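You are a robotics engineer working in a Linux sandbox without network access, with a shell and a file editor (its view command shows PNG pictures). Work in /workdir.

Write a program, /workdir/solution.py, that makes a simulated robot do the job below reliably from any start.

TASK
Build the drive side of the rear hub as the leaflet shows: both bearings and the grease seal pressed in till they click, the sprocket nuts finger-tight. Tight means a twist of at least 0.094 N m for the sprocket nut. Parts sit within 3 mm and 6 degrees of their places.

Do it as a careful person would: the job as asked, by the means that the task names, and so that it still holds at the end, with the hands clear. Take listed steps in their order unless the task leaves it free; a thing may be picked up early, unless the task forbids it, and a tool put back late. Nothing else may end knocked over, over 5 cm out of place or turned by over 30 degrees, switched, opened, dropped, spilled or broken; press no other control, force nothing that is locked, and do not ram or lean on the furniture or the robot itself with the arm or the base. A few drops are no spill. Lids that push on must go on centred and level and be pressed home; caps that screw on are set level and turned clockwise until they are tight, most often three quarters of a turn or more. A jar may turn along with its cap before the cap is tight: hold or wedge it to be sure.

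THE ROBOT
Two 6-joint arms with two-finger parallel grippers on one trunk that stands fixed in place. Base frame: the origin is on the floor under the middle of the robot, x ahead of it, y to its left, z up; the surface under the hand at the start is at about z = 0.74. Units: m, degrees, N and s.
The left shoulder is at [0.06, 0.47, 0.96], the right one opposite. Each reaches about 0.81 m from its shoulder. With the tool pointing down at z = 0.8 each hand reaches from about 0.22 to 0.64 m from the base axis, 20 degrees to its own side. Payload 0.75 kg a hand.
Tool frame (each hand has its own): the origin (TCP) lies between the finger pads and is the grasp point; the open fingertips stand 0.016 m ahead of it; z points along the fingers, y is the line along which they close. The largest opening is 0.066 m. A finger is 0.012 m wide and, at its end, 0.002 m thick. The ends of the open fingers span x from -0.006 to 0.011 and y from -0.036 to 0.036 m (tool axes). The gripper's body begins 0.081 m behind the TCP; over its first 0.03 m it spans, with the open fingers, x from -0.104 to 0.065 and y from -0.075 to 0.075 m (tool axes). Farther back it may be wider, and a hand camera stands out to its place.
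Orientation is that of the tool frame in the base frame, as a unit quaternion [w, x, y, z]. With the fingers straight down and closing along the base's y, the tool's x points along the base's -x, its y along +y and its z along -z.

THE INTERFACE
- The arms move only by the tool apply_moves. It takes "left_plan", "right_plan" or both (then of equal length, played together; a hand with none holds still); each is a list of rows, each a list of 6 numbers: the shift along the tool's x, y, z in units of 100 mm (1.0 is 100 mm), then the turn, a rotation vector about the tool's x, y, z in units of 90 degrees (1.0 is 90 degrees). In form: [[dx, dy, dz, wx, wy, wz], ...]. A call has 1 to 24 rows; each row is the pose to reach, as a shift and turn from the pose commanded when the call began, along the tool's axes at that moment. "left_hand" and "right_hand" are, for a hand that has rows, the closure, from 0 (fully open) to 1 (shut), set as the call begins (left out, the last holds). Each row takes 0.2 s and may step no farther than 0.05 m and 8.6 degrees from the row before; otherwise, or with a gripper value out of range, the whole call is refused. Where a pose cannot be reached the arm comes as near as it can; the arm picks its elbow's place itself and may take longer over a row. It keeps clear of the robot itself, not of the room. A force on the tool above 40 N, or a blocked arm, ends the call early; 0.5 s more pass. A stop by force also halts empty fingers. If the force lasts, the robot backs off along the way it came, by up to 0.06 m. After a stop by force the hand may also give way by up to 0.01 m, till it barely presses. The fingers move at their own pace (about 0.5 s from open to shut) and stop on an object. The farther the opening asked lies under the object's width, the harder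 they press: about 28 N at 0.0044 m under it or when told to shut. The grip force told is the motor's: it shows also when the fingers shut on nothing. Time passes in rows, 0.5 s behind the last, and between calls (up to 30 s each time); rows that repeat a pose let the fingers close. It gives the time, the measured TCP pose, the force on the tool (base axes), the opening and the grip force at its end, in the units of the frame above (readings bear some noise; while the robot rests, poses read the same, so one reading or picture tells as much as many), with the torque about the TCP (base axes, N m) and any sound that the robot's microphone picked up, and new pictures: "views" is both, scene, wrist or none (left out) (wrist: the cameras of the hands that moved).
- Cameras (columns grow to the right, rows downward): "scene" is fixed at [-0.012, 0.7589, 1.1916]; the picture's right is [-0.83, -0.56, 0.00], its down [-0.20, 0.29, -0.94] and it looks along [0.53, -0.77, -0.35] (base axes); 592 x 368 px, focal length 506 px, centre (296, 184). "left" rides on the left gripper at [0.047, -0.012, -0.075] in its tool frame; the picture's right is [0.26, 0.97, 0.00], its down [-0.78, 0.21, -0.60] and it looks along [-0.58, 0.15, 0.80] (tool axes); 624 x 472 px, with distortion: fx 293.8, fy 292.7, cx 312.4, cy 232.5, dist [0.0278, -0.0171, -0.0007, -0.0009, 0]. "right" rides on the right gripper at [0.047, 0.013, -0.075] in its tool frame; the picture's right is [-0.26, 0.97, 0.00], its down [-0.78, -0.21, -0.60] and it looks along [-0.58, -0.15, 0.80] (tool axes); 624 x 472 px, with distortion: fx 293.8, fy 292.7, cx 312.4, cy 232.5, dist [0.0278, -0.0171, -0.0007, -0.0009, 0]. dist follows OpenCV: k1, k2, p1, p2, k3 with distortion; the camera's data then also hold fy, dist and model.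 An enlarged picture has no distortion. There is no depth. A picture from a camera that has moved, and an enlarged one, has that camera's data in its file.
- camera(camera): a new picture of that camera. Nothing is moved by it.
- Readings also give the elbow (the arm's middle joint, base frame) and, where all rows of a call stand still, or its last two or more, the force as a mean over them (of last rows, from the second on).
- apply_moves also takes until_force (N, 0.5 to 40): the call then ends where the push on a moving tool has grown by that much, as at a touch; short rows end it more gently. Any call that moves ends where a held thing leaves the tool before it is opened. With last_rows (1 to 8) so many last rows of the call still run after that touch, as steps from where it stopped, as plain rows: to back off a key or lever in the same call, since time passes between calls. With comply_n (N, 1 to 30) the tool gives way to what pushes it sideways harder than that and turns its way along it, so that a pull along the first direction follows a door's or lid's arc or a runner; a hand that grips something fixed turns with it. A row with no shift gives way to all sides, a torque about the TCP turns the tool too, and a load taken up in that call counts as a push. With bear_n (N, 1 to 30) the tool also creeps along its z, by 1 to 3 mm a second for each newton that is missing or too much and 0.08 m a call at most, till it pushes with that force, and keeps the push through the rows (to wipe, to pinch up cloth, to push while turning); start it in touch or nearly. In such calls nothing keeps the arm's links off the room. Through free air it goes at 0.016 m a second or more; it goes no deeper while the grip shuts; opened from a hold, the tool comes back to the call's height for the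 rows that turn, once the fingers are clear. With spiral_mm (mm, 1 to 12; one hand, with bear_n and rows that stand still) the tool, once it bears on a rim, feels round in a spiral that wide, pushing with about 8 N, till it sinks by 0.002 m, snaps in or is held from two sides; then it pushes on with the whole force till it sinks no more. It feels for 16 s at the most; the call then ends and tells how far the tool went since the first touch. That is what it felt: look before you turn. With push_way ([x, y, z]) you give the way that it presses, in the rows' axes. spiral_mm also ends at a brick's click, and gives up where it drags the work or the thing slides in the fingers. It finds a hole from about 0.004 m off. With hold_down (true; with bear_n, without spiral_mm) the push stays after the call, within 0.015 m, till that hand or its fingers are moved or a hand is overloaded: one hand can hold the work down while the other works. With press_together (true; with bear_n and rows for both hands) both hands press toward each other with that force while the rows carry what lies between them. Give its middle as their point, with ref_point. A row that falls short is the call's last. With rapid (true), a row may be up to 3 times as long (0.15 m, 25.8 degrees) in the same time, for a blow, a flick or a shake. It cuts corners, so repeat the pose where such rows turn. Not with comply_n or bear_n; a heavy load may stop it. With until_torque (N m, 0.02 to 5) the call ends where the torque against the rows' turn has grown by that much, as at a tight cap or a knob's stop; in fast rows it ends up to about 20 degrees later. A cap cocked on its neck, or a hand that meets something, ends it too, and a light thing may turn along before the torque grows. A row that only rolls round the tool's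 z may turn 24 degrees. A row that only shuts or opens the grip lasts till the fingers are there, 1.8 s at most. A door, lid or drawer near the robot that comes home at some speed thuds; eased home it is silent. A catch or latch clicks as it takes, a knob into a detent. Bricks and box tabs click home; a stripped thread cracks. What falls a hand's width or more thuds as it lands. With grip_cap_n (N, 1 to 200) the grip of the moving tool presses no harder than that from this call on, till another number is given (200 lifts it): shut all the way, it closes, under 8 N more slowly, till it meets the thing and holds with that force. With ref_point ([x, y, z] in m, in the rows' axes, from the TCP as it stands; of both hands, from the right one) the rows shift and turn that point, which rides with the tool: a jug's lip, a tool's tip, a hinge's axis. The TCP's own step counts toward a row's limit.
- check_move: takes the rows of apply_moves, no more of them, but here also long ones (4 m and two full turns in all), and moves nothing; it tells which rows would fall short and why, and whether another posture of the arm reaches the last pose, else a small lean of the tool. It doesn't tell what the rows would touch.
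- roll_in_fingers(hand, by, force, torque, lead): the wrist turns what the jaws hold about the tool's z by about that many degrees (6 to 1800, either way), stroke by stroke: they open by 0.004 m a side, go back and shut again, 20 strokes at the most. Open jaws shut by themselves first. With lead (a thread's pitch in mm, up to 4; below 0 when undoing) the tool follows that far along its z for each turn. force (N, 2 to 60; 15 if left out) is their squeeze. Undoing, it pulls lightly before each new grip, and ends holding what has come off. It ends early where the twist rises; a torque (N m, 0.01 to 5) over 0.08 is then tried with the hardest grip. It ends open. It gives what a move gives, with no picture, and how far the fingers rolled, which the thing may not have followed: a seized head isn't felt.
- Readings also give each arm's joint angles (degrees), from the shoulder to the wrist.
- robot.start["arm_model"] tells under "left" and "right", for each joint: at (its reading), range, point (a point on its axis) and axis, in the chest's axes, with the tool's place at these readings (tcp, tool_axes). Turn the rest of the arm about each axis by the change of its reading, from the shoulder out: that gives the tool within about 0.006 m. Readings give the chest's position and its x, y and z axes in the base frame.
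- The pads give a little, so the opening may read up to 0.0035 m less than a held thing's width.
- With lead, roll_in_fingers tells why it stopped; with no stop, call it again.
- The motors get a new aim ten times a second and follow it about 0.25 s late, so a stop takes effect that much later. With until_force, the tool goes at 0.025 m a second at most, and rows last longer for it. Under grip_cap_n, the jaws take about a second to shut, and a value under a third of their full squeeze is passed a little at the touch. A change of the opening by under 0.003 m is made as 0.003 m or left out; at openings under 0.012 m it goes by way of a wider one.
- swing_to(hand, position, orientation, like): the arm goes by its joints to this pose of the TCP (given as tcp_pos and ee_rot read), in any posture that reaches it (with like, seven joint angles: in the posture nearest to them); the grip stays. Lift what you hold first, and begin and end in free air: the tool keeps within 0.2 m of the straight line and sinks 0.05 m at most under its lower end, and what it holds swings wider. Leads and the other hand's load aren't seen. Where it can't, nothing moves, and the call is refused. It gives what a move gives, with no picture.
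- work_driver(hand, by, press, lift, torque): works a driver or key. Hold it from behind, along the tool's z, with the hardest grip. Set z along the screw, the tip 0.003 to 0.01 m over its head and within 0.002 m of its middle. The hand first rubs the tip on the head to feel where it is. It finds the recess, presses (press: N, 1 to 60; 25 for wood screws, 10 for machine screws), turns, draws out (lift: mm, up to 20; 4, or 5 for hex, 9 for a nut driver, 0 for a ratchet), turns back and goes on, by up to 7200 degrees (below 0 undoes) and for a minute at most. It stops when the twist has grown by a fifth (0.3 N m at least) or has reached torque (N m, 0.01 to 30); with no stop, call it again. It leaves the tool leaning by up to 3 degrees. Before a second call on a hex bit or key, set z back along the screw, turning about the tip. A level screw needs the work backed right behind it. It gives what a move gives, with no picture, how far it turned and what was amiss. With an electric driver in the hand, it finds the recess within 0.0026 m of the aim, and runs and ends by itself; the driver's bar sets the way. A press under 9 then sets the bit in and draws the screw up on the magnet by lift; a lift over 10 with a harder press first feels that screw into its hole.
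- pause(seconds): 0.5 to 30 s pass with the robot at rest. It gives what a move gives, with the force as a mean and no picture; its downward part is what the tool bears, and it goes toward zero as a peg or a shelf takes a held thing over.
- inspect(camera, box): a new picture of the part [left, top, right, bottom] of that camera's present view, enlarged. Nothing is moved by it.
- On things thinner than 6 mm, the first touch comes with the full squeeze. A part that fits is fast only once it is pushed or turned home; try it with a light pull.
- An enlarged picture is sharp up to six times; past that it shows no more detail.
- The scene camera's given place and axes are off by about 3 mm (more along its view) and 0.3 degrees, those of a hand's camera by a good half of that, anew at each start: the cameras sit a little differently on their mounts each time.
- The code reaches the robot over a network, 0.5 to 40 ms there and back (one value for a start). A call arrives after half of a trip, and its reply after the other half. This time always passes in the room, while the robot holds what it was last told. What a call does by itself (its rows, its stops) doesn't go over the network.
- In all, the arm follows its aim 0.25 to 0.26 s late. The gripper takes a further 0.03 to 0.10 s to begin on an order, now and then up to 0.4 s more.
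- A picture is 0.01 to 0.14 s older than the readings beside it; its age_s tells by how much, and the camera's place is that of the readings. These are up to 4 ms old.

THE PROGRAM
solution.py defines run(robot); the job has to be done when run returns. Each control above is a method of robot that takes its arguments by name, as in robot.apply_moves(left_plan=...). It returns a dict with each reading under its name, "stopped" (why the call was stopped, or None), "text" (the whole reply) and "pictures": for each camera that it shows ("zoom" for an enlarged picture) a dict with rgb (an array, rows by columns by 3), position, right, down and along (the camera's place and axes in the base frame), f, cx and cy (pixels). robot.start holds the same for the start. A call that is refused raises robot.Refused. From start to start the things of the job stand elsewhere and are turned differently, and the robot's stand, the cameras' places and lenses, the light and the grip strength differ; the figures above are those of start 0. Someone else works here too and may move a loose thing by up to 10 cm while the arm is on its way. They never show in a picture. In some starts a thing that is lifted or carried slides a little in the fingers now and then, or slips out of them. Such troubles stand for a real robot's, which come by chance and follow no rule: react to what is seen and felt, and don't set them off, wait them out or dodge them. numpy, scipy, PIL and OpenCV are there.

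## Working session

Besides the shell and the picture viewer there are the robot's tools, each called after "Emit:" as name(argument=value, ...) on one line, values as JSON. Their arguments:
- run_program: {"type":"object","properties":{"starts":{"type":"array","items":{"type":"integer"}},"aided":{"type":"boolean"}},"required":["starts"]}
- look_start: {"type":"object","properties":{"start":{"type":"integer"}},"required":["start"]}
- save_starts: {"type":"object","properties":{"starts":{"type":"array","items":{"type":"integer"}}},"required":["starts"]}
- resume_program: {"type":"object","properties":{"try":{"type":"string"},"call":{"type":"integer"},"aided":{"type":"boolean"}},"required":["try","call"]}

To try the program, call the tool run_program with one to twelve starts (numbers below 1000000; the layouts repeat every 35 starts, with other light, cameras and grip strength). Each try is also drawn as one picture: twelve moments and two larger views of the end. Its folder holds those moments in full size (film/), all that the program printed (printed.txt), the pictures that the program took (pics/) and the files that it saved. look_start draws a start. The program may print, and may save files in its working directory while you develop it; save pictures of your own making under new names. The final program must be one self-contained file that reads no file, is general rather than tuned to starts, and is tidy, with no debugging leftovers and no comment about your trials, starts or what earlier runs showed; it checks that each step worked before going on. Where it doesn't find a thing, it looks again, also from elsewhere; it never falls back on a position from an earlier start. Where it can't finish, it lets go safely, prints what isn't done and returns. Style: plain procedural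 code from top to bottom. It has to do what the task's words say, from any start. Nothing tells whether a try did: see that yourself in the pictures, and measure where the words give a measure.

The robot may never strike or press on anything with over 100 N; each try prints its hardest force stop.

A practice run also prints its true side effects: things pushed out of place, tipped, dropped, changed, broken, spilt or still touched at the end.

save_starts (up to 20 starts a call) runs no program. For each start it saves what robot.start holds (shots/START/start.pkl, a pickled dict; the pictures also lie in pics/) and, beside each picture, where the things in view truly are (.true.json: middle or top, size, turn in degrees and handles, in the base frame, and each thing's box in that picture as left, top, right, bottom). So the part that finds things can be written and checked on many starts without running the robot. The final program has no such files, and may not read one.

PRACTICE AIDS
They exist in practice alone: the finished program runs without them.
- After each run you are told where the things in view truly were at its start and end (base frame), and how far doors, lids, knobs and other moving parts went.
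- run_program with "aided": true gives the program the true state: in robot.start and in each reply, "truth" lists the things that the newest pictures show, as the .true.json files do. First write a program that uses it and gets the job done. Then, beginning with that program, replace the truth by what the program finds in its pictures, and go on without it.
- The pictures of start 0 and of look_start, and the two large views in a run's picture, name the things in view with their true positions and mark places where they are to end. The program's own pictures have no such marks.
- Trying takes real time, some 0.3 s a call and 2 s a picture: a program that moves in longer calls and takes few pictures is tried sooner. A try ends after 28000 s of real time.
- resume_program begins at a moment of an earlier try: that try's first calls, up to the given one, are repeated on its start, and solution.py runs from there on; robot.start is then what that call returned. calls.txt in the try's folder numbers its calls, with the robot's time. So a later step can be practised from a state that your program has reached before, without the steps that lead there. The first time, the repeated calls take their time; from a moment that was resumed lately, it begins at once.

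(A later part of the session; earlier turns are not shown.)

```bash
cd /workdir; cat src/50_arm.py src/60_motion.py src/70_looking.py
```

```text
# ---------------------------------------------------------------- the arms' geometry
# An arm has two chains: `told` gives poses as the robot reads them, and `true` gives them in the frame of the
# work, whose origin lies on the tray under the hub's spindle.

HANDS = ("left", "right")
LOW_JOINTS = np.array([-120, -60, 12, -165, 14, -166]) * DEG
HIGH_JOINTS = np.array([120, 82.5, 150, 165, 121, 166]) * DEG


def links_of(chain, joints):
    """Elbow, wrist, tool pose and joint axes. The joints are waist, shoulder, elbow, forearm, wrist and hand."""
    waist, shoulder, elbow, forearm, wrist, hand = np.moveaxis(joints + chain.offsets, -1, 0)
    plane = chain.axes @ spin(2, waist)
    upper, lower = plane @ spin(1, shoulder), plane @ spin(1, shoulder + elbow)
    rolled = lower @ spin(2, forearm)
    tool = np.zeros(plane.shape[:-2] + (4, 4))
    tool[..., :3, :3] = rolled @ spin(1, wrist) @ spin(2, hand)
    at_elbow = chain.shoulder + chain.lengths[0] * upper[..., 2]
    at_wrist = at_elbow + chain.lengths[1] * lower[..., 2]
    tool[..., :3, 3] = at_wrist + chain.lengths[2] * tool[..., :3, 2]
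    tool[..., 3, 3] = 1
    axes = np.stack([plane[..., 2], plane[..., 1], plane[..., 1], lower[..., 2], rolled[..., 1], tool[..., :3, 2]], -2)
    return at_elbow, at_wrist, tool, axes


def tool_at(chain, joints):
    return links_of(chain, joints)[2]


def jacobian(chain, joints, point=None):
    """Shift (of the TCP or another point of the hand) and turn per turn of each joint."""
    elbow, wrist, tool, axes = links_of(chain, joints)
    pivots = np.array([chain.shoulder, chain.shoulder, elbow, wrist, wrist, wrist])
    return np.c_[np.cross(axes, (tool[:3, 3] if point is None else point) - pivots), axes].T


def joints_for(chain, tools):
    """The joint angles for any array of tool poses; out of reach they leave the joints' ranges."""
    upper, lower, hand = chain.lengths
    reach = (tools[..., :3, 3] - hand * tools[..., :3, 2] - chain.shoulder) @ chain.axes
    waist = np.arctan2(reach[..., 1], reach[..., 0])
    elbow = np.arccos(np.clip(((reach ** 2).sum(-1) - upper ** 2 - lower ** 2) / (2 * upper * lower), -1, 1))
    shoulder = (np.arctan2(np.hypot(reach[..., 0], reach[..., 1]), reach[..., 2])
                - np.arctan2(lower * np.sin(elbow), upper + lower * np.cos(elbow)))
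    rest = np.swapaxes(chain.axes @ spin(2, waist) @ spin(1, shoulder + elbow), -1, -2) @ tools[..., :3, :3]
    return np.stack([waist, shoulder, elbow, np.arctan2(rest[..., 1, 2], rest[..., 0, 2]),
                     np.arccos(np.clip(rest[..., 2, 2], -1, 1)), np.arctan2(rest[..., 2, 1], -rest[..., 2, 0])],
                    -1) - chain.offsets


def joint_margin(joints):
    """How far the joints are from their ends; a degree at the shoulder, with its long lever, counts for more."""
    return (np.minimum(joints - LOW_JOINTS, HIGH_JOINTS - joints) * [1, 3, 1, 1, 1, 1]).min(-1)


def read_pose(reply, hand):
    w, x, y, z = reply[hand + "_ee_rot"]
    return pose_of(reply[hand + "_tcp_pos"], Rotation.from_quat([x, y, z, w]).as_matrix())


def new_arm(start, hand):
    model = start["arm_model"][hand]
    points = np.array(model["point"] + [model["tcp"]])[[1, 3, 5, 7]] + start["chest position"]
    told = SimpleNamespace(axes=np.eye(3), shoulder=points[0], offsets=np.zeros(6),
                           lengths=np.linalg.norm(np.diff(points, axis=0), axis=1))
    joints = joints_for(told, pose_of(points[-1], Rotation.from_matrix(np.array(model["tool_axes"]).T).as_matrix()))
    signs = np.sign((links_of(told, joints)[3] * np.delete(model["axis"], 2, 0)).sum(1))
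    return SimpleNamespace(hand=hand, told=told, true=SimpleNamespace(**vars(told)), signs=signs,
                           zeros=joints - signs * np.delete(model["at"], 2) * DEG)


def read_joints(arm, reply):
    """The joint angles, refined by the finer reading of the tool's pose."""
    joints = arm.zeros + arm.signs * np.delete(reply[arm.hand + "_joint angles"], 2) * DEG
    weights = np.r_[np.ones(3) / (0.1 * MM), np.ones(3) / (0.05 * DEG)]
    slopes = jacobian(arm.told, joints) * weights[:, None]
    miss = step_between(tool_at(arm.told, joints), read_pose(reply, arm.hand)) * weights
    return joints + np.linalg.solve(slopes.T @ slopes + np.eye(6) / (0.035 * DEG) ** 2, slopes.T @ miss)


# ---------------------------------------------------------------- moving a soft arm

WIDEST = 66 * MM
STIFFNESS = np.array([0.75, 4.6, 3.96, 0.18, 0.65, 0.18]) / DEG
LEAST_STEP = np.array([0.1, 0.25, 0.3, 0.35, 0.27, 0.2]) * DEG
STALL = 2.16 * DEG
cell = SimpleNamespace()


def command(name, **arguments):
    reply = getattr(cell.robot, name)(**arguments)
    take_readings(reply)
    return reply


def take_readings(reply):
    for arm in cell.arms:
        arm.joints, arm.read_mount = read_joints(arm, reply), None
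        arm.gap = reply[arm.hand + "_finger_gap"]
        arm.wrench = np.r_[reply[arm.hand + "_wrist_force"], reply[arm.hand + "_wrist_torque"]]
        if reply["stopped"] and arm.hand in reply["stopped"]:
            arm.aim, arm.astray = read_pose(reply, arm.hand), True
        elif arm.hand + " hand out of reach" in reply["text"]:
            arm.aim, arm.astray = tool_at(arm.told, arm.joints - dead_band(arm, arm.joints)[0]), True
    cell.bumps += "force" in (reply["stopped"] or "")
    cell.clicks += any(line.startswith("heard") and ("snap" in line or "click" in line)
                       for line in reply["text"].splitlines())


def tool_of(arm, joints=None):
    """Where the tool truly is at these readings of the joints."""
    return tool_at(arm.true, arm.joints if joints is None else joints)


def dead_band(arm, joints):
    """Middle and half width of the band in which each joint rests off its aim, from its sag and its friction."""
    elbow, wrist, tool, _ = links_of(arm.told, joints)
    load = -0.9 * sum(jacobian(arm.told, joints, point)[2] * (np.arange(6) < count) for point, count in (
        ((arm.told.shoulder + elbow) / 2, 2), ((elbow + wrist) / 2, 3), (wrist + 0.08 * tool[:3, 2], 6)))
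    middle = np.array([0, 1.55, 0.9, 9.8, 1.3, 0]) * load * DEG
    if arm.held:
        weight = KINDS[arm.held.kind].mass * 9.81
        middle -= weight * jacobian(arm.told, joints, (tool @ arm.grasp)[:3, 3])[2] / STIFFNESS
    return middle + arm.bias, np.array([0.16, 0.2 + 0.5 * abs(middle[1]) / DEG, 0.36, 0.17, 0.19, 0.15]) * DEG


def strain_on(arm, joints, thing):
    """The shoulder's sag under the arm and a held thing. It rises ever slower as that nears STALL, and then no more."""
    elbow, wrist, tool, axes = links_of(arm.told, joints)
    elbow, wrist, tcp = (np.cross(point - arm.told.shoulder, axes[..., 1, :])[..., 2]
                         for point in (elbow, wrist, tool[..., :3, 3]))
    return 1.4 * DEG * (elbow + 1.1 * wrist + 0.4 * tcp) + (KINDS[thing.kind].mass if thing else 0) * 9.81 * tcp / STIFFNESS[1]


def paced(arm, path):
    """The path with steps put in where the shoulder has to rise slowly. Where it can't rise, a small rise is left out,
    and with a larger one there is no path."""
    steps = [arm.joints]
    for joints in path:
        last, spare = steps[-1], STALL - strain_on(arm, steps[-1], arm.held)
        rise = max(0.0, last[1] - joints[1])
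        if spare < 0 and rise > 2 * DEG:
            return []
        joints = joints + np.eye(6)[1] * rise * (spare < 0)
        steps += list(np.linspace(last, joints, 2 + int((last[1] - joints[1]).clip(0) / max(4 * spare, 0.3 * DEG)))[1:])
    return steps[1:]


def spaced(arm, corners, pace):
    """Joint angles along a path, about `pace` apart at the tool; the first corner is left out."""
    path = []
    for start, end in zip(corners, corners[1:]):
        tools = tool_at(arm.told, start + np.linspace(0, 1, 9)[:, None] * (end - start))
        steps = np.array([step_between(a, b) for a, b in zip(tools, tools[1:])]) * 8
        count = math.ceil(max(np.linalg.norm(steps[:, :3], axis=1).max() / pace, 1e-3,
                              np.linalg.norm(steps[:, 3:], axis=1).max() / (7.8 * DEG)))
        path += [start + (end - start) * (k + 1) / count for k in range(count)]
    return path


def play(arm, aims, **options):
    """Send joint aims as rows, rounded as the robot rounds them, which keeps its aim known. Tells whether they all
    ran. A warning that the held part is gone doesn't end the move, as a soft part also sets it off."""
    aims, warnings = list(aims), 0
    while aims:
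        aims = spaced(arm, [joints_for(arm.told, arm.aim)] + aims, 46 * MM)
        part, aims, rows = np.array(aims[:24]), aims[24:], []
        for step in inverse(arm.aim) @ tool_at(arm.told, part):
            twist = np.round(turn_vector(step[:3, :3]) / (90 * DEG), 3)
            rotation = turn(twist * 90 * DEG)
            shift = np.round((step[:3, 3] + arm.told.lengths[2] * (rotation[:, 2] - step[:3, 2])) * 10, 3)
            rows.append(shift.tolist() + twist.tolist())
        arm.aim = arm.aim @ pose_of(shift / 10, rotation)
        reply = command("apply_moves", views="none", **{arm.hand + "_plan": rows}, **options)
        if "out of reach" in reply["text"]:
            return False
        if reply["stopped"]:
            warnings += 1
            if "left the tool" not in reply["stopped"] or warnings > 3:
                return False
            cell.mishaps.append(carry(tool_of(arm), TIP))
            aims = list(part[effort(arm, part + dead_band(arm, arm.joints)[0]).argmin():]) + aims
    return True


def follow(arm, path, free=True, load=0.0, **options):
    """Take the joints along a path of readings, leading each through its dead band and by the give that a load
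    (joint torques) causes. In free air, learn where the bands lie."""
    path, aims, previous = paced(arm, path), [], arm.joints
    lead = joints_for(arm.told, arm.aim) - arm.joints + dead_band(arm, arm.joints)[0]
    for joints in path:
        middle, half = dead_band(arm, joints)
        way = (joints - previous) / (0.03 * DEG)
        lead = np.clip(lead, -half, half)
        lead = lead + np.minimum(np.abs(way), 1) * (np.sign(way) * half - lead)
        aims.append(joints - middle + lead + load / STIFFNESS)
        before, previous = previous, joints
    done = bool(aims) and play(arm, aims, **options)
    if done and free:
        middle, half = dead_band(arm, arm.joints)
        lag, moved = arm.joints - joints_for(arm.told, arm.aim) - middle, arm.joints - before
        slid = (np.abs(moved) > 0.4 * LEAST_STEP) & ((len(path) == 1) | (moved * way > 0) & (np.abs(way) > 1))
        arm.bias = arm.bias + 0.45 * (lag - np.where(slid, -np.sign(moved) * half, np.clip(lag, -half, half)))
    return done


def miss_of(arm, goal, point):
    tool = tool_of(arm)
    return np.r_[carry(goal, point) - carry(tool, point), turn_vector(goal[:3, :3] @ tool[:3, :3].T)]


def correction(arm, goal, point):
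    """Joint steps that mend a small miss. A joint sticks and then jumps, so as few as will do are used."""
    weights = 1 / np.r_[0.4 * MM, 0.4 * MM, 0.8 * MM, [0.6 * DEG] * 3]
    slopes = jacobian(arm.true, arm.joints, carry(tool_of(arm), point)) * weights[:, None]
    miss, choices = miss_of(arm, goal, point) * weights, []
    stalled = strain_on(arm, arm.joints, arm.held) > STALL
    for used in itertools.product((0, 1), repeat=6):
        chosen = slopes * used
        step = np.linalg.solve(chosen.T @ chosen + np.eye(6) / (2 * DEG) ** 2, chosen.T @ miss)
        step = np.sign(step) * np.maximum(np.abs(step), 0.8 * LEAST_STEP) * used
        if not (stalled and step[1] < 0):
            choices.append((((miss - slopes @ step) ** 2).sum() + ((0.35 * chosen * LEAST_STEP) ** 2).sum(), step))
    return min(choices, key=lambda choice: choice[0])[1]


def settle(arm, goal, point=(0, 0, 0.012), aside=0.7 * MM, along=1.2 * MM, about=1.5 * DEG, tries=8):
    """Close in on a pose until a point of the tool is within `aside` across and `along` in height, and the tool is
    turned about the vertical by less than `about`."""
    for attempt in range(tries + 1):
        miss, slack = miss_of(arm, goal, point), 1 + 0.06 * attempt
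        if (np.hypot(*miss[:2]) < aside * slack and abs(miss[2]) < along * slack and abs(miss[5]) < about * slack
                and np.linalg.norm(miss[3:]) < 1.5 * DEG):
            return True
        step = correction(arm, goal, point)
        step /= max(1.0, np.abs(step).max() / (6 * DEG))
        joints = np.clip(arm.joints + step, LOW_JOINTS - 3 * DEG, HIGH_JOINTS + np.array([3, 0, 3, 3, 3, 3]) * DEG)
        if attempt == tries or not follow(arm, [joints]):
            return False


def within_reach(arm, tool):
    """Joint readings for a pose, drawn in toward the shoulder if the arm is too short."""
    upper, lower, hand = arm.true.lengths
    reach = tool[:3, 3] - hand * tool[:3, 2] - arm.true.shoulder
    longest = upper ** 2 + lower ** 2 + 2 * upper * lower * math.cos(LOW_JOINTS[2] + arm.true.offsets[2])
    excess = max(0.0, math.hypot(*reach[:2]) - math.sqrt(longest - reach[2] ** 2))
    return np.clip(joints_for(arm.true, shifted(tool, -excess * heading(bearing_of(reach)))), LOW_JOINTS, HIGH_JOINTS)


def slide(arm, goal, pace=20 * MM, free=True, **options):
    """Move the tool in a straight line."""
    start = tool_of(arm)
    step = step_between(start, goal)
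    count = math.ceil(max(np.linalg.norm(step[:3]) / pace, np.linalg.norm(step[3:]) / (7 * DEG), 1e-3))
    path = [within_reach(arm, nudged(start, step * (k + 1) / count)) for k in range(count)]
    return follow(arm, path, free, **options)


def open_to(arm, gap):
    return {arm.hand + "_hand": float(np.clip(1 - gap / WIDEST, 0, 1))}


def grip(arm, gap, force=200):
    """Set the opening. With a capped force the jaws are slow, and get more time."""
    options = {arm.hand + "_plan": [[0] * 6], **open_to(arm, gap)}
    for _ in range(1 if force == 200 else 3):
        command("apply_moves", views="none", grip_cap_n=force, **options)


def off_trunk(arm, joints):
    """How far the hand's body is from the front of the robot's own trunk, taken as a plane that leans back."""
    reach = np.array([1, 0, 0.25]) @ tool_at(arm.told, joints)[:, :3]
    return (reach[:, :3] @ BODY_BALLS[:, :3].T + reach[:, 3:] - BODY_BALLS[:, 3]).min(1) - 0.386


def room_for(arm, joints, balls, bodies, enough=12 * MM, floor=True):
    """The clearance of the forearm and of balls that ride on the tool, for an array of joint readings."""
    if len(joints) > 60:
        return np.concatenate([room_for(arm, part, balls, bodies, enough, floor) for part in np.array_split(joints, 2)])
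    elbow, wrist, tools, _ = links_of(arm.true, joints)
    forearm = wrist[:, None] + np.array([0.15, 0.3, 0.45, 0.6])[:, None] * (elbow - wrist)[:, None]
    clouds = np.concatenate([balls[..., :3] @ np.swapaxes(tools[:, :3, :3], 1, 2) + tools[:, None, :3, 3], forearm], 1)
    radii = np.r_[balls.reshape((-1,) + balls.shape[-2:])[0, :, 3], [38 * MM] * 4]
    room = np.minimum(clearance(clouds, radii, bodies, enough), off_trunk(arm, joints))
    return np.minimum(room, (clouds[..., 2] - radii - floor_under(clouds, 1 * MM)).min(1)) if floor else room


def moving_balls(arm):
    balls = hand_cloud(arm.gap)
    if arm.held:
        points = carry(arm.grasp, KINDS[arm.held.kind].skin)
        balls = np.vstack([balls, np.c_[points, np.zeros(len(points))]])
    return balls


def raised(arm, joints, balls, level):
    tool = tool_of(arm, joints)
    rise = level - (carry(tool, balls[:, :3])[:, 2] - balls[:, 3]).min()
    return within_reach(arm, shifted(tool, UP * rise)) if rise > 0 else joints


def route(arm, goal):
    """The corners of a path to these joint readings that leads over everything in between."""
    balls, bodies = moving_balls(arm), obstacles(arm.held)
    needed = min(20 * MM, room_for(arm, np.array([arm.joints, goal]), balls, bodies, 20 * MM).min()) - 1 * MM
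    straight = [arm.joints] + spaced(arm, [arm.joints, goal], 40 * MM)
    for level in TABLE + np.array([0, 50, 80, 120, 150, 180, 210, 240]) * MM:
        corners = [arm.joints] + [raised(arm, joints, balls, level) for joints in straight] + [goal]
        corners = [joints for k, joints in enumerate(corners) if k == 0 or np.any(joints != corners[k - 1])]
        path = np.array(spaced(arm, corners, 15 * MM) + [goal])
        away = np.minimum(*(np.linalg.norm((tool_of(arm, path) - tool_of(arm, end))[:, :3, 3], axis=1)
                            for end in (arm.joints, goal)))
        if np.all(room_for(arm, path, balls, bodies, 20 * MM) > np.minimum(needed + 0.2 * away, 19 * MM)):
            break
    return corners


def travel(arm, goal, **options):
    """Take the arm to these joint readings; after a stop it rises and goes on slowly. Tells whether it got there."""
    arm.parked = False
    arm.bias = arm.bias * (arm.astray or np.abs(goal - arm.joints).max() < 20 * DEG)
    for pace in (42 * MM, 15 * MM):
        if follow(arm, spaced(arm, route(arm, goal), pace) + [goal], **options):
            return True
        slide(arm, shifted(tool_of(arm), UP * 25 * MM), pace=8 * MM)
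    return False


def park(arm):
    """Fold the arm away on its own side; a swing there also makes its aim known again."""
    joints = np.array([-8 * np.sign(arm.told.shoulder[1]), -8, 95, 0, 85, np.clip(arm.joints[5] / DEG, -150, 150)]) * DEG
    travel(arm, joints)
    arm.parked = True
    if arm.astray:
        tool = tool_at(arm.told, joints)
        position, (x, y, z, w) = np.round(tool[:3, 3], 3), np.round(Rotation.from_matrix(tool[:3, :3]).as_quat(), 3)
        command("swing_to", hand=arm.hand, position=position.tolist(), orientation=[float(v) for v in (w, x, y, z)])
        arm.aim = pose_of(position, Rotation.from_quat([x, y, z, w]).as_matrix())
        arm.bias, arm.astray = np.zeros(6), False


def take_turn(arm):
    for other in cell.arms:
        if other is not arm and not other.parked:
            park(other)


# ---------------------------------------------------------------- looking, and learning the arms' errors from the hub

def look(arm, centre=None, radius=0.0):
    """A picture from the hand's camera, enlarged on a ball if one is given; its pose is corrected. The places
    that later pictures give, against that of the first since a reading, show how the arm has crept."""
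    optics, share = arm.optics, 1.0
    if centre is not None:
        optics.pose = tool_of(arm) @ arm.mount
        rim = pixels_of(optics, centre + radius * np.vstack([optics.pose[:3, :2].T, -optics.pose[:3, :2].T]))
        share = np.clip((np.ptp(rim, axis=0) / optics.size).max(), 1 / 6, 1)
    if share > 0.9:
        view = view_of(cell.robot.camera(camera=arm.hand)["pictures"][arm.hand])
    else:
        half = optics.size / 2 * share
        middle = np.clip((rim.min(0) + rim.max(0)) / 2, half, optics.size - half)
        box = [round(v) for v in np.r_[middle - half, middle + half]]
        view = view_of(cell.robot.inspect(camera=arm.hand, box=box)["pictures"]["zoom"])
    if arm.read_mount is None:
        arm.read_mount = inverse(tool_at(arm.told, arm.joints)) @ view.pose
    arm.joints = joints_for(arm.told, view.pose @ inverse(arm.read_mount))
    view.arm, view.gap, view.joints = arm, arm.gap, arm.joints
    place_view(view)
    mask_fingers(view, view.tool, arm.gap)
    return view


def place_view(view):
    view.tool = tool_of(view.arm, view.joints)
    view.pose = view.tool @ view.arm.mount


def viewpoints(arm, target, distances, spot=-16 * DEG):
    """Joint readings that show a point in the part of the picture that the fingers leave free, the angle of
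    each line of sight from the vertical, and its length."""
    azimuth, slant, roll, distance = (grid.ravel() for grid in np.meshgrid(
        np.arange(0, 360, 20) * DEG, np.arange(0, 61, 10) * DEG, np.arange(0, 360, 20) * DEG, distances))
    sight = spin(2, azimuth) @ spin(1, math.pi - slant) @ spin(2, roll)
    cameras = np.tile(np.eye(4), (len(sight), 1, 1))
    cameras[:, :3, :3] = sight @ turn([spot, 0, 0])
    cameras[:, :3, 3] = target - sight[:, :, 2] * distance[:, None]
    tools = cameras @ inverse(arm.mount)
    joints = joints_for(arm.true, tools)
    good = (joint_margin(joints) > 3 * DEG) & (tools[:, 2, 2] < -0.5)
    return joints[good], slant[good], distance[good]


def effort(arm, joints):
    """About how long the way to these joint readings is, in metres at the tool."""
    return np.abs((joints - arm.joints) * [0.6, 0.6, 0.4, 0.33, 0.33, 0.33]).max(-1)


def first_clear(arm, joints, cost, needed):
    """The cheapest of these joint readings at which the hand is clear of everything, or None."""
    order = np.argsort(cost)
    for batch in np.array_split(order, len(order) // 40 + 1):
        if len(batch):
            clear = room_for(arm, joints[batch], moving_balls(arm), obstacles(arm.held), needed) >= needed
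            if clear.any():
                return joints[batch[clear.argmax()]]
    return None


def look_down_on(arm, target, distance, slant=0.0):
    """Bring the camera over a point. Tells whether a place for it was found."""
    take_turn(arm)
    joints, slants, distances = viewpoints(arm, target, distance * np.array([1, 1.15, 1.3, 1.5]))
    goal = first_clear(arm, joints, 3 * np.abs(slants - slant) + 6 * distances + 0.6 * effort(arm, joints), 60 * MM)
    return goal is not None and travel(arm, goal)


def wobble_at(view, point):
    """The covariance, about a point, of what the readings leave unknown of a camera's pose."""
    away = lever(point - view.tool[:3, 3] + view.arm.true.lengths[2] * view.tool[:3, 2])
    return away @ np.linalg.inv(firmness(0.4 * MM, 0.12 * DEG)) @ away.T


def take_sighting(view, found):
    """Note where a view showed the hub and its tray, and work out anew the errors of that arm and its camera."""
    arm, chain = view.arm, view.arm.true
    firm = np.linalg.inv(4 * np.linalg.inv(found.firm + firmness(0.1, 1.0)) + wobble_at(view, found.pose[:3, 3]))
    arm.sightings.append((view.joints, inverse(view.pose) @ found.pose, firm))
    spread = np.r_[[0.3] * 3, np.array([0.3, 0.3, 20, 1e-3, 1, 1, 3, 2, 4]) * DEG, [1.8 * MM] * 3, [0.2 * DEG] * 3]
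    for _ in range(3):
        normal = np.diag(1 / spread ** 2)
        pull = -normal @ np.r_[0, 0, 0, turn_vector(turn_onto(UP, chain.axes[:, 2]))[:2], 0, chain.offsets,
                               step_between(arm.told_mount, arm.mount)]
        for joints, seen, firm in arm.sightings:
            tool = tool_of(arm, joints)
            camera = tool @ arm.mount
            hub = camera @ seen
            slopes = np.hstack([lever(hub[:3, 3] - chain.shoulder), jacobian(chain, joints, hub[:3, 3]),
                                lever(hub[:3, 3] - camera[:3, 3]) @ np.kron(np.eye(2), tool[:3, :3])])
            miss = step_between(ORIGIN, hub)
            weight = firm / max(1.0, miss @ firm @ miss / 25) ** 0.5
            normal += slopes.T @ weight @ slopes
            pull -= slopes.T @ weight @ miss
        step = np.linalg.solve(normal, pull)
        chain.shoulder, chain.axes = chain.shoulder + step[:3], turn(step[3:6]) @ chain.axes
        chain.offsets, arm.mount = chain.offsets + step[6:12], nudged(arm.mount, step[12:])
    place_view(view)


def search_hub(view):
    """The best fit of the hub anywhere on the table in a picture."""
    best, where = -1.0, ORIGIN
    steps = np.arange(-48, 49, 6) * MM
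    shifts = np.stack(np.meshgrid(steps, steps, [0]), -1).reshape(-1, 3)
    for x, y in itertools.product(np.arange(-0.2, 0.21, 0.1), np.arange(-0.4, 0.41, 0.1)):
        pose = pose_of((x, y, 0))
        points, tangents = outline(view, HUB, pose, most=200)
        if len(points) > 60:
            normals = drawn(view, points, tangents, pose)[1]
            scores = agreement(view, pixels_of(view, carry(pose, points) + shifts[:, None]), normals, 2).mean(1)
            if scores.max() * min(1, len(points) / 200) > best:
                best, where = scores.max() * min(1, len(points) / 200), shifted(pose, shifts[scores.argmax()])
    return fit(view, HUB, where, firmness(0.02, 4 * DEG), search=10, reaches=(9, 7, 5, 3, 3))


def find_hub(arm):
    """Look over the table from several places until the hub shows."""
    for x, y in ((0, 0), (0, -0.18), (0, 0.18), (0.1, 0), (-0.1, -0.08)):
        if look_down_on(arm, np.array([x, y, 0]), 0.4):
            view = look(arm)
            found = search_hub(view)
            if found.share > 0.55 and found.count > 200:
                for other in cell.arms:
                    if other is not arm and not other.sightings:
                        other.true.shoulder = other.true.shoulder - found.pose[:3, 3] * [1, 1, 0]
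                take_sighting(view, found)
                return True
    return False


def calibrate(arm):
    """See the hub from postures that differ as much as they can."""
    top = UP * 60 * MM
    joints, slant, distance = viewpoints(arm, top, [0.22, 0.27, 0.33, 0.4])
    scale, visited, doubt = np.array([3, 3, 1.5, 1, 1.5, 0.5]), [arm.joints], 12 * MM
    for _ in range(7):
        novelty = np.min([np.linalg.norm((joints - seen) * scale, axis=1) for seen in visited], 0)
        goal = first_clear(arm, joints, 8 * distance + 0.7 * effort(arm, joints) - np.minimum(novelty, 2), 45 * MM)
        if goal is None:
            break
        visited.append(goal)
        travel(arm, goal)
        view = look(arm, top, 85 * MM + doubt)
        found = fit(view, HUB, ORIGIN, firmness(doubt, doubt * 5), search=view.focal[0] * doubt * 10,
                    reaches=(12, 7, 4, 3))
        if found.share > 0.5 and found.count > 150:
            take_sighting(view, found)
            doubt = max(4 * MM, 0.7 * doubt)
    return len(arm.sightings) >= 4


def set_up(robot):
    cell.robot, cell.clicks, cell.bumps, cell.mishaps, cell.failures = robot, 0, 0, [], []
    cell.hub = SimpleNamespace(kind="hub", pose=ORIGIN, placed=True)
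    cell.things = [cell.hub]
    cell.arms = [new_arm(robot.start, hand) for hand in HANDS]
    take_readings(robot.start)
    for arm in cell.arms:
        arm.true.shoulder = arm.told.shoulder - [0.53, 0.05, 0.74 - TABLE]
        arm.aim, arm.astray, arm.parked = tool_at(arm.told, arm.joints), True, False
        arm.bias, arm.held, arm.sightings = np.zeros(6), None, []
        arm.optics = view_of(robot.start["pictures"][arm.hand])
        arm.mount = arm.told_mount = inverse(arm.aim) @ arm.optics.pose
```

```bash
cd /workdir; cat src/45_parts.py src/85_nuts.py; cat dev/seq.py dev/sol_full.py
```

```text
# ---------------------------------------------------------------- the hub, its tray and the parts

HUB = [lathe([(0, 50), (6, 50), (6, 127.5), (4.5, 129), (0, 129)]),
       lathe([(10.3, 19.5), (75, 19.5), (75, 22.5), (62.5, 22.5), (62.5, 53), (75, 53), (75, 56), (65, 56), (65, 83.3),
              (64.3, 84), (60.1, 84), (58.9, 82.8), (58.9, 61), (29, 61), (29, 79), (28, 80), (23, 80), (23, 85.4),
              (22.3, 86.1), (19.7, 86.1), (18.7, 85.1), (18.7, 74), (11.3, 74), (10.3, 73)]),
       prism(rectangle(-95, 95, -85, 85), 0, 9.7, spacing=4.1)]
HUB += [prism(rectangle(27, 61, -3.05, 3.05, (45 + 90 * k) * DEG), 61, 81, spacing=2.3, bevel=1.5) for k in range(4)]
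SLAB = [prism(rectangle(-189.8, 119.8, -389.9, 389.9), -9, 0, spacing=3.1)]
TRAY = [prism(rectangle(-189.8, 119.8, y, y + 11.5), 0, 19.3, spacing=3.1) for y in (378.4, -389.9)]
TRAY += [lathe([(0, 0), (25.5, 0), (25.5, 14.2), (22.5, 14.2), (22.5, 16), (0, 16)], 70, 300)]
PROPS = [lathe([(31, 0), (48, 0), (48, 9.8), (31, 9.8)], -107, -270)]
TABLE = -9 * MM
TABLE_EDGE = -232 * MM
STUDS = [50 * heading(k * 90 * DEG)[:2] for k in range(4)]
RUBBER_HALF = np.array([(-13.55, 3.6), (14, 3.6), (11.9, 15.9), (7.4, 27.1), (0, 37.9), (-13.55, 24.8)])
TEETH = [(radius * heading((k + share) * 2 * math.pi / 34))[:2] for k in range(34)
         for share, radius in ((-0.08, 72.2), (0.08, 72.2), (0.3, 65.5), (0.5, 64.5), (0.7, 65.5))]


def bearing_solids(inner, outer, shield):
    return [lathe([(inner + 0.7, 0), (shield[0], 0), (shield[1], 0), (outer - 0.8, 0), (outer, 0.8), (outer, 11.2),
                   (outer - 0.8, 12), (shield[1], 12), (shield[0], 12), (inner + 0.7, 12), (inner, 11.3), (inner, 0.7)])]


def kind_of(solids, mass, spots=((0, 0),), top=None, folds=0, flips=False):
    """`spots` are places on a part's top for a fingertip to push on, and `folds` is the number of turns about its
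    axis that leave it the same, 0 for a round one."""
    points = np.vstack([solid.points for solid in solids])
    skin = points[np.unique(np.round(points / (2.5 * MM)), axis=0, return_index=True)[1]]
    height, radius = points[:, 2].max(), np.hypot(*points.T[:2]).max()
    return SimpleNamespace(solids=solids, mass=mass, folds=folds, flips=flips, skin=skin, height=height, radius=radius,
                           reach=math.hypot(radius, height / 2),
                           spots=np.c_[np.array(spots) * MM, np.full(len(spots), top * MM if top else height)])


KINDS = {
    "hub": kind_of(HUB, 1.0, folds=1),
    "tube": kind_of([lathe(ring_profile(6.2, 9.75, 0, 46.5, 1, 0.8))], 0.06, polygon(8.3, 12), flips=True),
    "hub bearing": kind_of(bearing_solids(6.15, 18.5, (9, 15.65)), 0.06, polygon(14, 12), flips=True),
    "rubber": kind_of([prism(RUBBER_HALF, 1.1, 20, 1.4, 1.15),
                       prism(RUBBER_HALF[::-1] * [1, -1], 1.1, 20, 1.4, 1.15),
                       prism(rectangle(-12.2, 12.6, -3.6, 3.6), 0, 4.6)], 0.03,
                      [(x, side * y) for x, y in ((-8, 11), (7, 10), (-8, 22), (2, 25)) for side in (-1, 1)], folds=1),
    "O-ring": kind_of([cord_ring(25, 1.5)], 0.002, polygon(25.5, 16), flips=True),
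    "sleeve": kind_of([lathe([(6.65, 0), (11.2, 0), (11.5, 0.3), (11.5, 2.5), (8.3, 2.5), (8.3, 13.7), (7.5, 14.5),
                              (6.65, 14.5), (6.25, 14.1), (6.25, 0.4)])], 0.015, polygon(7.6, 12)),
    "carrier": kind_of([lathe([(16, 17.3), (62.5, 17.3), (62.5, 20.6), (61.5, 21.6), (26.9, 21.6), (26.9, 38.2),
                               (26.4, 38.7), (20.2, 38.7), (20.2, 19.7), (16, 19.7)])]
                       + [lathe([(0, 21.6), (3.8, 21.6), (3.8, 39.2), (3, 40), (0, 40)], *stud) for stud in STUDS]
                       + [prism(rectangle(32, 57, -3, 3, k * 90 * DEG), 0, 17.3, spacing=4) for k in range(4)], 0.25,
                       polygon(50, 8, 22.5 * DEG), 21.6, folds=4),
    "carrier bearing": kind_of(bearing_solids(8.55, 20, (11.2, 17.35)), 0.065, polygon(14.5, 12), flips=True),
    "seal": kind_of([lathe(ring_profile(12.4, 20, 0, 7.7, 1.2, 0.4))], 0.008, polygon(16.5, 12), flips=True),
    "collar": kind_of([lathe(ring_profile(6.2, 12, 0, 20, 1, 1))], 0.05, polygon(9.3, 12), flips=True),
    "sprocket": kind_of([prism(TEETH, 0, 5.9, spacing=3.7, holes=[polygon(27.7, 40)] + [
        polygon(4.4, 12, middle=stud) for stud in STUDS] + [
        polygon(11.3, 24, middle=49 * heading((45 + k * 90) * DEG)[:2]) for k in range(4)])], 0.45,
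                        polygon(58, 8, 20 * DEG), folds=2),
    "nut": kind_of([lathe([(4.3, 0), (8.15, 0), (8.15, 1.2), (4.3, 1.2)]),
                    prism(polygon(7.5, 6), 1.2, 10, 0.9, holes=[polygon(4.3, 20)])], 0.008, folds=6),
    "driver": kind_of([lathe([(0, 0), (18, 0), (18, 51), (21, 51), (21, 60), (19, 62), (0, 62)])], 0.08),
}
# A nut's thin flange doesn't keep it from lying level on one of its flats.
KINDS["nut"].skin = KINDS["nut"].skin[np.hypot(*KINDS["nut"].skin.T[:2]) < 7.6 * MM]


def middle_of(kind, pose):
    return carry(pose, UP * KINDS[kind].height / 2)


def obstacles(*ignored):
    return [(TRAY + PROPS, ORIGIN)] + [(KINDS[thing.kind].solids, thing.pose) for thing in cell.things
                                       if not any(thing is other for other in ignored)]


def floor_under(points, margin=0.0):
    """The height of the tray or the table under each point."""
    corners = SLAB[0].corners
    inside = (points[..., :2] > corners.min(0) - margin) & (points[..., :2] < corners.max(0) + margin)
    return np.where(inside.all(-1), 0.0, TABLE)


# ---------------------------------------------------------------- turning nuts
# The studs lie too far off for an upright tool, so the hand leans, and swings about the stud stroke by stroke.

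FACE = 60 * DEG
NUT_OPENING = 21 * MM
PITCH = 1.25 * MM
THREAD = 7.7 * MM
TIGHT = 0.094
# Kinds of stroke: its length and the bank of the jaws, in degrees, and how much worse it is than the first.
STROKES = [(60, 0, 0), (52, 0, 0.7), (44, 0, 1.5), (44, -6, 4), (44, 6, 4), (44, -10, 5), (44, 10, 5)]


def plan_strokes(nut, foot):
    """The best arm and grip for turning a nut that ends with its foot at a point, and the bearings of the jaws at the
    two ends of a stroke. Shut jaws set a nut square to them, so any stroke of well over half a face will do."""
    level, _, costs = map(np.array, zip(*pinches(13, (3, 4.5), (5.5,), tilts=range(0, 67, 3))))
    balls, bodies, best, plan = hand_cloud(NUT_OPENING), obstacles(nut), np.inf, None
    for (span, bank, toll), arm in itertools.product(STROKES, cell.arms):
        if toll >= best:
            break
        grips = pose_of(UP * 6 * MM, turn([bank * DEG, 0, 0])) @ pose_of(-UP * 6 * MM) @ level
        bearings = (np.arange(0, 360, 4)[:, None] - np.linspace(0, span, 9)) * DEG
        ways = np.array([[pose_of(foot, spin(2, bearing)) for bearing in stroke] for stroke in bearings])
        tools = (ways @ grips[:, None, None]).reshape(-1, 9, 4, 4)
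        cost = toll + np.repeat(4 * costs, len(ways)) + posture_cost(arm, tools[:, ::4], 13 * MM).max(1)
        sights = foot + np.linspace(0.1, 0.9, 17)[:, None, None] * ((tools[:, 4] @ arm.mount)[:, :3, 3] - foot)
        cost += 3 * ((np.hypot(sights[..., 0], sights[..., 1]) < 20 * MM) & (sights[..., 2] < 125 * MM)).any(0)
        for k in np.argsort(cost):
            if cost[k] >= best:
                break
            joints = joints_for(arm.true, tools[k])
            if joint_margin(joints).min() > 3 * DEG and np.abs(np.diff(joints, axis=0)).max() < 0.5 * span * DEG:
                room = room_for(arm, joints, balls, bodies, 2 * MM).min()
                if room > -3 * MM and cost[k] + 2 - room / MM < best:
                    best, plan = cost[k] + 2 - room / MM, (arm, grips[k // len(ways)], *bearings[k % len(ways), [0, -1]])
    return plan


def see_nut(arm, nut, base, stud):
    """Measure how a nut stands on its stud, and from that how the carrier has turned. Tells whether it is there."""
    foot, along = carry(base.pose, stud), unit(np.cross(UP, carry(base.pose, stud)))
    view = look(arm, foot + UP * 8 * MM, 22 * MM)
    firm = firmness(np.array([1.5, 1.5, 3]) * MM, np.array([1, 1, 10]) * DEG)
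    for play in (0, 3.5, -3.5):
        poses = [pose_of(foot + (UP * rise + along * play) * MM, spin(2, yaw * DEG))
                 for rise in (0, 3, 6, 9) for yaw in range(0, 60, 15)]
        found = best_fit(view, KINDS["nut"].solids, poses, lambda _: firm, obstacles(nut), view.focal[0] * 0.025)
        print('   nut', round(found.share, 2), np.round((found.pose[:3, 3] - foot) / MM, 1), round(bearing_of(found.pose[:3, 0]) / DEG % 60), round(wrapped(bearing_of(found.pose[:3, 3]), 90 * DEG) / DEG, 1))  #D
        if found.share > 0.6:
            turn_base(base, (found.pose[:3, 3] - foot) @ along / (50 * MM))
            nut.pose = found.pose
            return True
    return False


def screw_down(nut, base, stud):
    """Turn a nut down its stud until the shut jaws slip round it. Tells whether it ended low and tight."""
    plan = plan_strokes(nut, carry(base.pose, stud))
    if plan is None:
        return False
    arm, grasp, first, last = plan
    sprocket = next(thing for thing in cell.things if thing.kind == "sprocket")
    anchor, at = inverse(grasp)[:3, 3], (first + last) / 2
    print('== screw', arm.hand, np.round(nut.pose[:2, 3] / MM), round(first / DEG % 360), round((first - last) / DEG), 'tilt', round(angle_between(grasp[:3, 2], -UP) / DEG), 'bank', round(grasp[2, 1] / DEG), 'toe', round(carry(grasp, TOES)[:, 2].min() / MM, 1))  #D

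    def astray():
        """The way from the nut to where it is with the carrier in the middle of its play."""
        proper = 50 * MM * heading(round(bearing_of(nut.pose[:3, 3]) / (90 * DEG)) * 90 * DEG)
        return (base.pose[:3, 3] + proper - nut.pose[:3, 3]) * [1, 1, 0]

    def tool_for(bearing, rise=0.0):
        return pose_of(nut.pose[:3, 3] + astray().clip(-0.8 * MM, 0.8 * MM) + UP * rise, spin(2, bearing)) @ grasp

    def height():
        return nut.pose[2, 3] - carry(base.pose, stud)[2]

    def past_square(bearing):
        return wrapped(bearing_of(nut.pose[:3, 0]) - bearing, FACE)

    def swing(end, gap, push=0.0):
        nonlocal at
        bearings, at = np.linspace(at, end, 1 + math.ceil(abs(end - at) / (7.6 * DEG))), end
        follow(arm, [within_reach(arm, tool_for(bearing)) for bearing in bearings], gap > 0,
               bearing_load(arm, anchor, push), **open_to(arm, gap))

    def stroke(start, end):
        swing(start, NUT_OPENING)
        settle(arm, tool_for(start), anchor, 1.6 * MM, 1.4 * MM, tries=3)
        swing(end, 0.0, 1.5 * (height() > 6 * MM))
        nut.pose = shifted(nut.pose, -UP * np.clip(height(), 0, PITCH * FACE / (2 * math.pi)))

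    def seen():
        swing((first + last) / 2, NUT_OPENING)
        return see_nut(arm, nut, base, stud)

    def holds_fast():
        """A tight nut stays behind the jaws, and winds up the hand's joint, which springs back as they open."""
        end = min(np.arange(last, first - 8 * DEG, DEG), key=lambda end: abs(past_square(end) - 18 * DEG))
        stroke(min(first, end + 18 * DEG), end)
        before, wound, gripped = bearing_of(nut.pose[:3, 0]), arm.joints[5], arm.gap > 11 * MM
        w0, g0 = arm.wrench[5], arm.gap  #D
        grip(arm, NUT_OPENING)
        twist = (arm.joints[5] - wound) * STIFFNESS[5] / -grasp[2, 2]
        print('   twist', round(twist, 2), round(w0 - arm.wrench[5], 2), round(past_square(end) / DEG), round(g0 / MM, 1))  #D
        return seen() and gripped and abs(past_square(before)) < 6 * DEG and twist > TIGHT

    def draw_to_middle():
        square = np.clip(at + past_square(at), last, first)
        stroke(square, square)
        settle(arm, shifted(tool_for(square), 0.7 * astray()), anchor, 0.6 * MM, 2 * MM, tries=5)
        grip(arm, NUT_OPENING)
        print('   centre')  #D

    take_turn(arm)
    travel(arm, within_reach(arm, tool_for(at, 30 * MM)), **open_to(arm, WIDEST))
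    register(arm, sprocket, carry(base.pose, stud))
    if not see_nut(arm, nut, base, stud):
        cell.failures.append(tool_for(at))
        return False
    grip(arm, NUT_OPENING)
    slide(arm, tool_for(at), pace=5 * MM)
    tight, idle = False, 0
    while idle < 6 and not tight:
        start, before = min(first, last + 5 * DEG + past_square(last + 5 * DEG) % FACE), height()
        for _ in range(math.ceil(np.clip(height() / PITCH + 0.2, 0.3, 0.99) * 2 * math.pi / FACE)):
            stroke(start, last)
            start = first
        if not seen():
            break
        idle += height() > before - 0.4 * PITCH
        tight = height() < 1.2 * MM and holds_fast()
    for _ in range(3):
        if tight and np.linalg.norm(astray()) > 1.5 * MM:
            draw_to_middle()
            seen()
    slide(arm, tool_for(at, 45 * MM), pace=7 * MM)
    grip(arm, WIDEST)
    cell.failures += [] if tight else [tool_for(first), tool_for(last)]
    return tight
from tp import *
from dv import goals_for
import xl
def begin(robot,path,truthrun=None,n=None):
    restore(Counting(robot,0),path); cell.robot.n=n or cell.calls; trace(); prepare_grips(); LOG.settles=LOG.grips=False
    if truthrun:
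        T,cell.H=pickle.load(open(f'/workdir/runs/{truthrun}/truth.pkl','rb')); cell.things=things_from_truth(T,cell.H)
    if not any(t.kind=='hub' for t in cell.things): cell.hub=SimpleNamespace(kind='hub',pose=ORIGIN,placed=True); cell.things.append(cell.hub)
def peek(arm,kind,r=.07):
    LOG.n+=1; save_view(dv.look(arm,UP*.09,r),f'f{LOG.n:03d}'); print(f'  f{LOG.n:03d} now',truth_now(kind,cell.H))
def steps(a,b):
    for k in range(a,b):
        s=SEATS[k]; t0=time.time(); ok=dv.fit_part(s)
        print('DONE' if ok else 'FAILED',s.kind,[t for t in truth_now(s.kind,cell.H) if abs(t[0][0])<60 and abs(t[0][1])<60],f'{time.time()-t0:.0f}s'); checkpoint(f's{k}')
        if not ok: return False
    return True
def scene_zoom(point,name,half=50):
    v=view_of(cell.robot.start['pictures']['scene']) if 'scene' in cell.robot.start.get('pictures',{}) else getattr(LOG,'scene',None) or view_of(cell.robot.camera(camera='scene')['pictures']['scene'])
    LOG.scene=v; u=pixels_of(v,point+cell.H); w,h=half,half*368/592
    Image.fromarray(np.asarray(cell.robot.inspect(camera='scene',box=[round(u[0]-w),round(u[1]-h),round(u[0]+w),round(u[1]+h)])['pictures']['zoom']['rgb'])).save(name+'.png')
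def side_view(arm,point,name,r=.03):
    save_view(dv.look(arm,point,r),name)
def watch_grips(kind,r=.035):
    g0=dv.grip
    def grip(arm,gap,*a):
        def pk(tag):
            c=carry(tool_of(arm),TIP); LOG.n+=1; save_view(dv.look(arm,c,r),f'g{LOG.n:03d}'); scene_zoom(c,f'h{LOG.n:03d}')
            print(tag,LOG.n,r1(arm.gap),truth_now(kind,cell.H),r1(c))
        if gap==0: pk('open')
        g0(arm,gap,*a)
        if gap==0: pk('shut')
    dv.grip=grip
def watch(robot):
    """wrap the job's steps with reports and checkpoints"""
    fp,ts,fa=dv.fit_part,dv.take_stock,dv.find_again; T0=time.time(); cell.k=getattr(cell,'k',0)
    def clock(): return f"sim {cell.robot.last.get('time_s',0):.0f} real {time.time()-T0:.0f} call {cell.robot.n}"
    def fit_part(s):
        ok=fp(s); print('DONE' if ok else 'FAILED',s.kind,clock(),flush=True); cell.k+=1; cell.calls=cell.robot.n; save_cell(f's{cell.k-1}'); return ok
    def take_stock():
        ok=ts(); print('STOCK',ok,'missing',missing(),clock())
        print(' | '.join(f'{t.kind} {np.round(middle_of(t.kind,t.pose)/MM).astype(int).tolist()} t{angle_between(t.pose[:3,2],UP)/DEG:.0f} {t.share:.2f}' for t in cell.things[1:]),flush=True)
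        cell.calls=cell.robot.n; save_cell('stock'); return ok
    def find_again(t):
        old=list(cell.things); fa(t)
        print('   refound',[f'{x.kind} {r1(middle_of(x.kind,x.pose))} t{angle_between(x.pose[:3,2],UP)/DEG:.0f} {x.share:.2f}' for x in cell.things if not any(x is o for o in old)],clock(),flush=True)
    dv.fit_part,dv.take_stock,dv.find_again=fit_part,take_stock,find_again
import contextlib,resource,traceback
@contextlib.contextmanager
def quiet():
    t0=time.time()
    with open('log.txt','w',buffering=1) as f, contextlib.redirect_stdout(f):
        try: yield
        except Exception: traceback.print_exc(file=f)
    L=open('log.txt').read().splitlines()
    print(f"real {time.time()-t0:.0f} cpu {time.process_time():.0f} mem {resource.getrusage(resource.RUSAGE_SELF).ru_maxrss//1024} done {sum(l.startswith('DONE') for l in L)} |",L[-1][:150] if L else '')
def full(robot,seats=None):
  with quiet():
    r=Counting(robot); trace(); LOG.settles=LOG.grips=False; LOG.callers={'see_resting','see_held','register','see_placed','see_nut'}; watch(r)
    if seats is not None: dv.SEATS=seats
    dv.run(r)
def resume(robot,path,a,b):
  with quiet():
    begin(robot,path); cell.failures=getattr(cell,'failures',[]); LOG.callers={'see_resting','see_held','register','see_placed','see_nut'}; cell.k=a; watch(cell.robot)
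    for s in SEATS[a:b]:
        if not dv.fit_part(s): break
import sys; sys.path.insert(0,'/workdir/dev')
from seq import *
def run(robot): full(robot)
```

```bash
cd /workdir; cat src/30_hand_shape.py; cat dev/pl10.py; cat dev/smoke.py | head -40
```

```text
# Cross-sections of a finger in the tool's frame: z, least x, most x, inner y, outer y (from the finger's tip).
FINGER = np.array([(16, -3.5, 8.5, 0, 2), (0, -8, 12, 1, 8.5), (-20, -14.5, 16, 3, 16.5), (-36, -20, 20, 4.5, 23),
                   (-43, -23, 26, 5.2, 25), (-52, -25, 28, 6, 26), (-72, -22, 22, 4, 25)]) * MM


def finger_sections(gap):
    """The corners of those cross-sections, by finger, section and corner."""
    return np.array([[[(x, side * (gap / 2 + y), z) for x in (x0, x1) for y in (y0, y1)]
                      for z, x0, x1, y0, y1 in FINGER] for side in (-1, 1)])


def mask_fingers(view, tool, gap):
    margin = 2 * round(view.focal[0] * 0.008) + 1
    for finger in pixels_of(view, carry(tool, finger_sections(gap))):
        for near, far in zip(finger, finger[1:]):
            hull = cv2.convexHull(np.round(np.clip(np.vstack([near, far]), -9000, 9000)).astype(np.int32))
            cv2.fillConvexPoly(view.blind, hull, 1)
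            cv2.polylines(view.blind, [hull], True, 1, margin)


def hand_balls():
    """Balls (x, y, z, radius) that fill one finger, measured from its tip's inner face, and the hand's body."""
    finger = []
    for z in np.array([16, 13.5, 11, 8, 4, 0, -5, -10, -16, -22, -29, -36, -43, -52, -62, -72]) * MM:
        x0, x1, y0, y1 = (np.interp(-z, -FINGER[:, 0], column) for column in FINGER.T[1:])
        finger += [(x, y, z, max(0.0, -0.04 * z)) for x in np.linspace(x0, x1, 5) for y in (y0, y1)]
    body = [(x, y, z, 13) for x in (-16, 16) for y in np.linspace(-67, 67, 9) for z in (-86, -102)]
    body += [(56, y, -85, 18) for y in (-13, 0, 13)]
    body += [(x, y, z, 14) for x, z in ((-58, -118), (-75, -113), (-92, -108), (-102, -121)) for y in (-14, 0, 14)]
    body += [(0, 0, z, 45) for z in (-135, -170, -205)]
    return np.array(finger), np.array(body) * MM


FINGER_BALLS, BODY_BALLS = hand_balls()


def hand_cloud(gap):
    """The balls of the whole hand, for one opening or an array of them."""
    finger = FINGER_BALLS + np.multiply.outer(gap, [[0, 0.5, 0, 0]])
    return np.concatenate([finger, finger * [1, -1, 1, 1], BODY_BALLS + 0 * finger[..., :1, :]], -2)
from seq import *
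from dv import *
prepare_grips()
az,tl,ro=(g.ravel()*DEG for g in np.meshgrid(range(0,360,3),range(15,70,3),range(0,360,6)))
R0=spin(2,az)@spin(1,math.pi-tl)@spin(2,ro)
def search(arm,P,gap,th,bank,aside=0):
    sel=np.flatnonzero(np.abs(R0[:,2,1])<=math.sin(bank*DEG)+1e-6); R=R0[sel]
    tips=finger_sections(gap)[:,0].reshape(-1,3); toes=TOES[(R[:,2]@TOES.T).argmin(1)]*.5+TIP*.5-UP*.002+np.array([0,aside,0])
    T=np.tile(np.eye(4),(len(R),1,1)); T[:,:3,:3]=R; T[:,:3,3]=P-np.einsum('nij,nj->ni',R,toes); T[:,2,3]=TABLE+.0015-(R[:,2]@tips.T).min(1)
    J=joints_for(arm.true,T); m=joint_margin(J); out=[]
    for lim in (4,1):
        ok=np.flatnonzero(m>lim*DEG); ok=ok[::max(1,len(ok)//2500)]
        if not len(ok): out.append('none'); continue
        bodies=obstacles(th); r=np.concatenate([room_for(arm,J[o],hand_cloud(gap),bodies,30*MM,False) for o in np.array_split(ok,len(ok)//50+1)])
        body=(T[ok][:,2,:3]@BODY_BALLS[:,:3].T+T[ok][:,2,3:]-BODY_BALLS[:,3]).min(1); r=np.where(body>TABLE+3*MM,r,-1)
        k=ok[r.argmax()]; out.append(f'm{lim}: room {r.max()/MM:.0f} n{(r>.002).sum()} tilt {tl[sel[k]]/DEG:.0f} az {az[sel[k]]/DEG:.0f} roll {ro[sel[k]]/DEG:.0f} J {np.round(J[k]/DEG).astype(int).tolist()}')
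    return ' | '.join(out)
for s,side,cells in ((44,0,('stock','s12')),(53,1,('stock','s12'))):
  for c in cells:
    vars(cell).update(pickle.load(open(f'/workdir/runs/068_start{s}/{c}.cell','rb'))); cell.failures=[]
    th=max([t for t in cell.things if t.kind=='nut'],key=lambda t:t.pose[0,3]); m=middle_of('nut',th.pose); print(s,c,r1(m),'axis',r1(th.pose[:3,2],1))
    for bank in (0,15,30,45): print('  bank',bank,search(cell.arms[side],m,.022,th,bank),flush=True)
"""runs solution.py against a dummy robot that never moves, to catch slips of the pen"""
import sys,pickle,os,importlib.util,glob
os.makedirs('/tmp/smoke',exist_ok=True); os.chdir('/tmp/smoke')
S=pickle.load(open(sorted(glob.glob('/workdir/shots/*/start.pkl'))[0],'rb'))
class Enough(BaseException): pass
class R:
    class Refused(Exception): pass
    start=S; n=0
    def __getattr__(s,k):
        def f(**a):
            s.n+=1
            if s.n>14: raise Enough
            r=dict(S); r['text']='time_s: 1'; r['stopped']='left force' if s.n==3 else None; r['pictures']=dict(S['pictures'],zoom=S['pictures']['left']); return r
        return f
sp=importlib.util.spec_from_file_location('s','/workdir/solution.py'); m=importlib.util.module_from_spec(sp); sp.loader.exec_module(m)
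try: m.run(R())
except Enough: print('smoke ok')
if os.path.exists('log.txt'): print(open('log.txt').read()[-800:])
```

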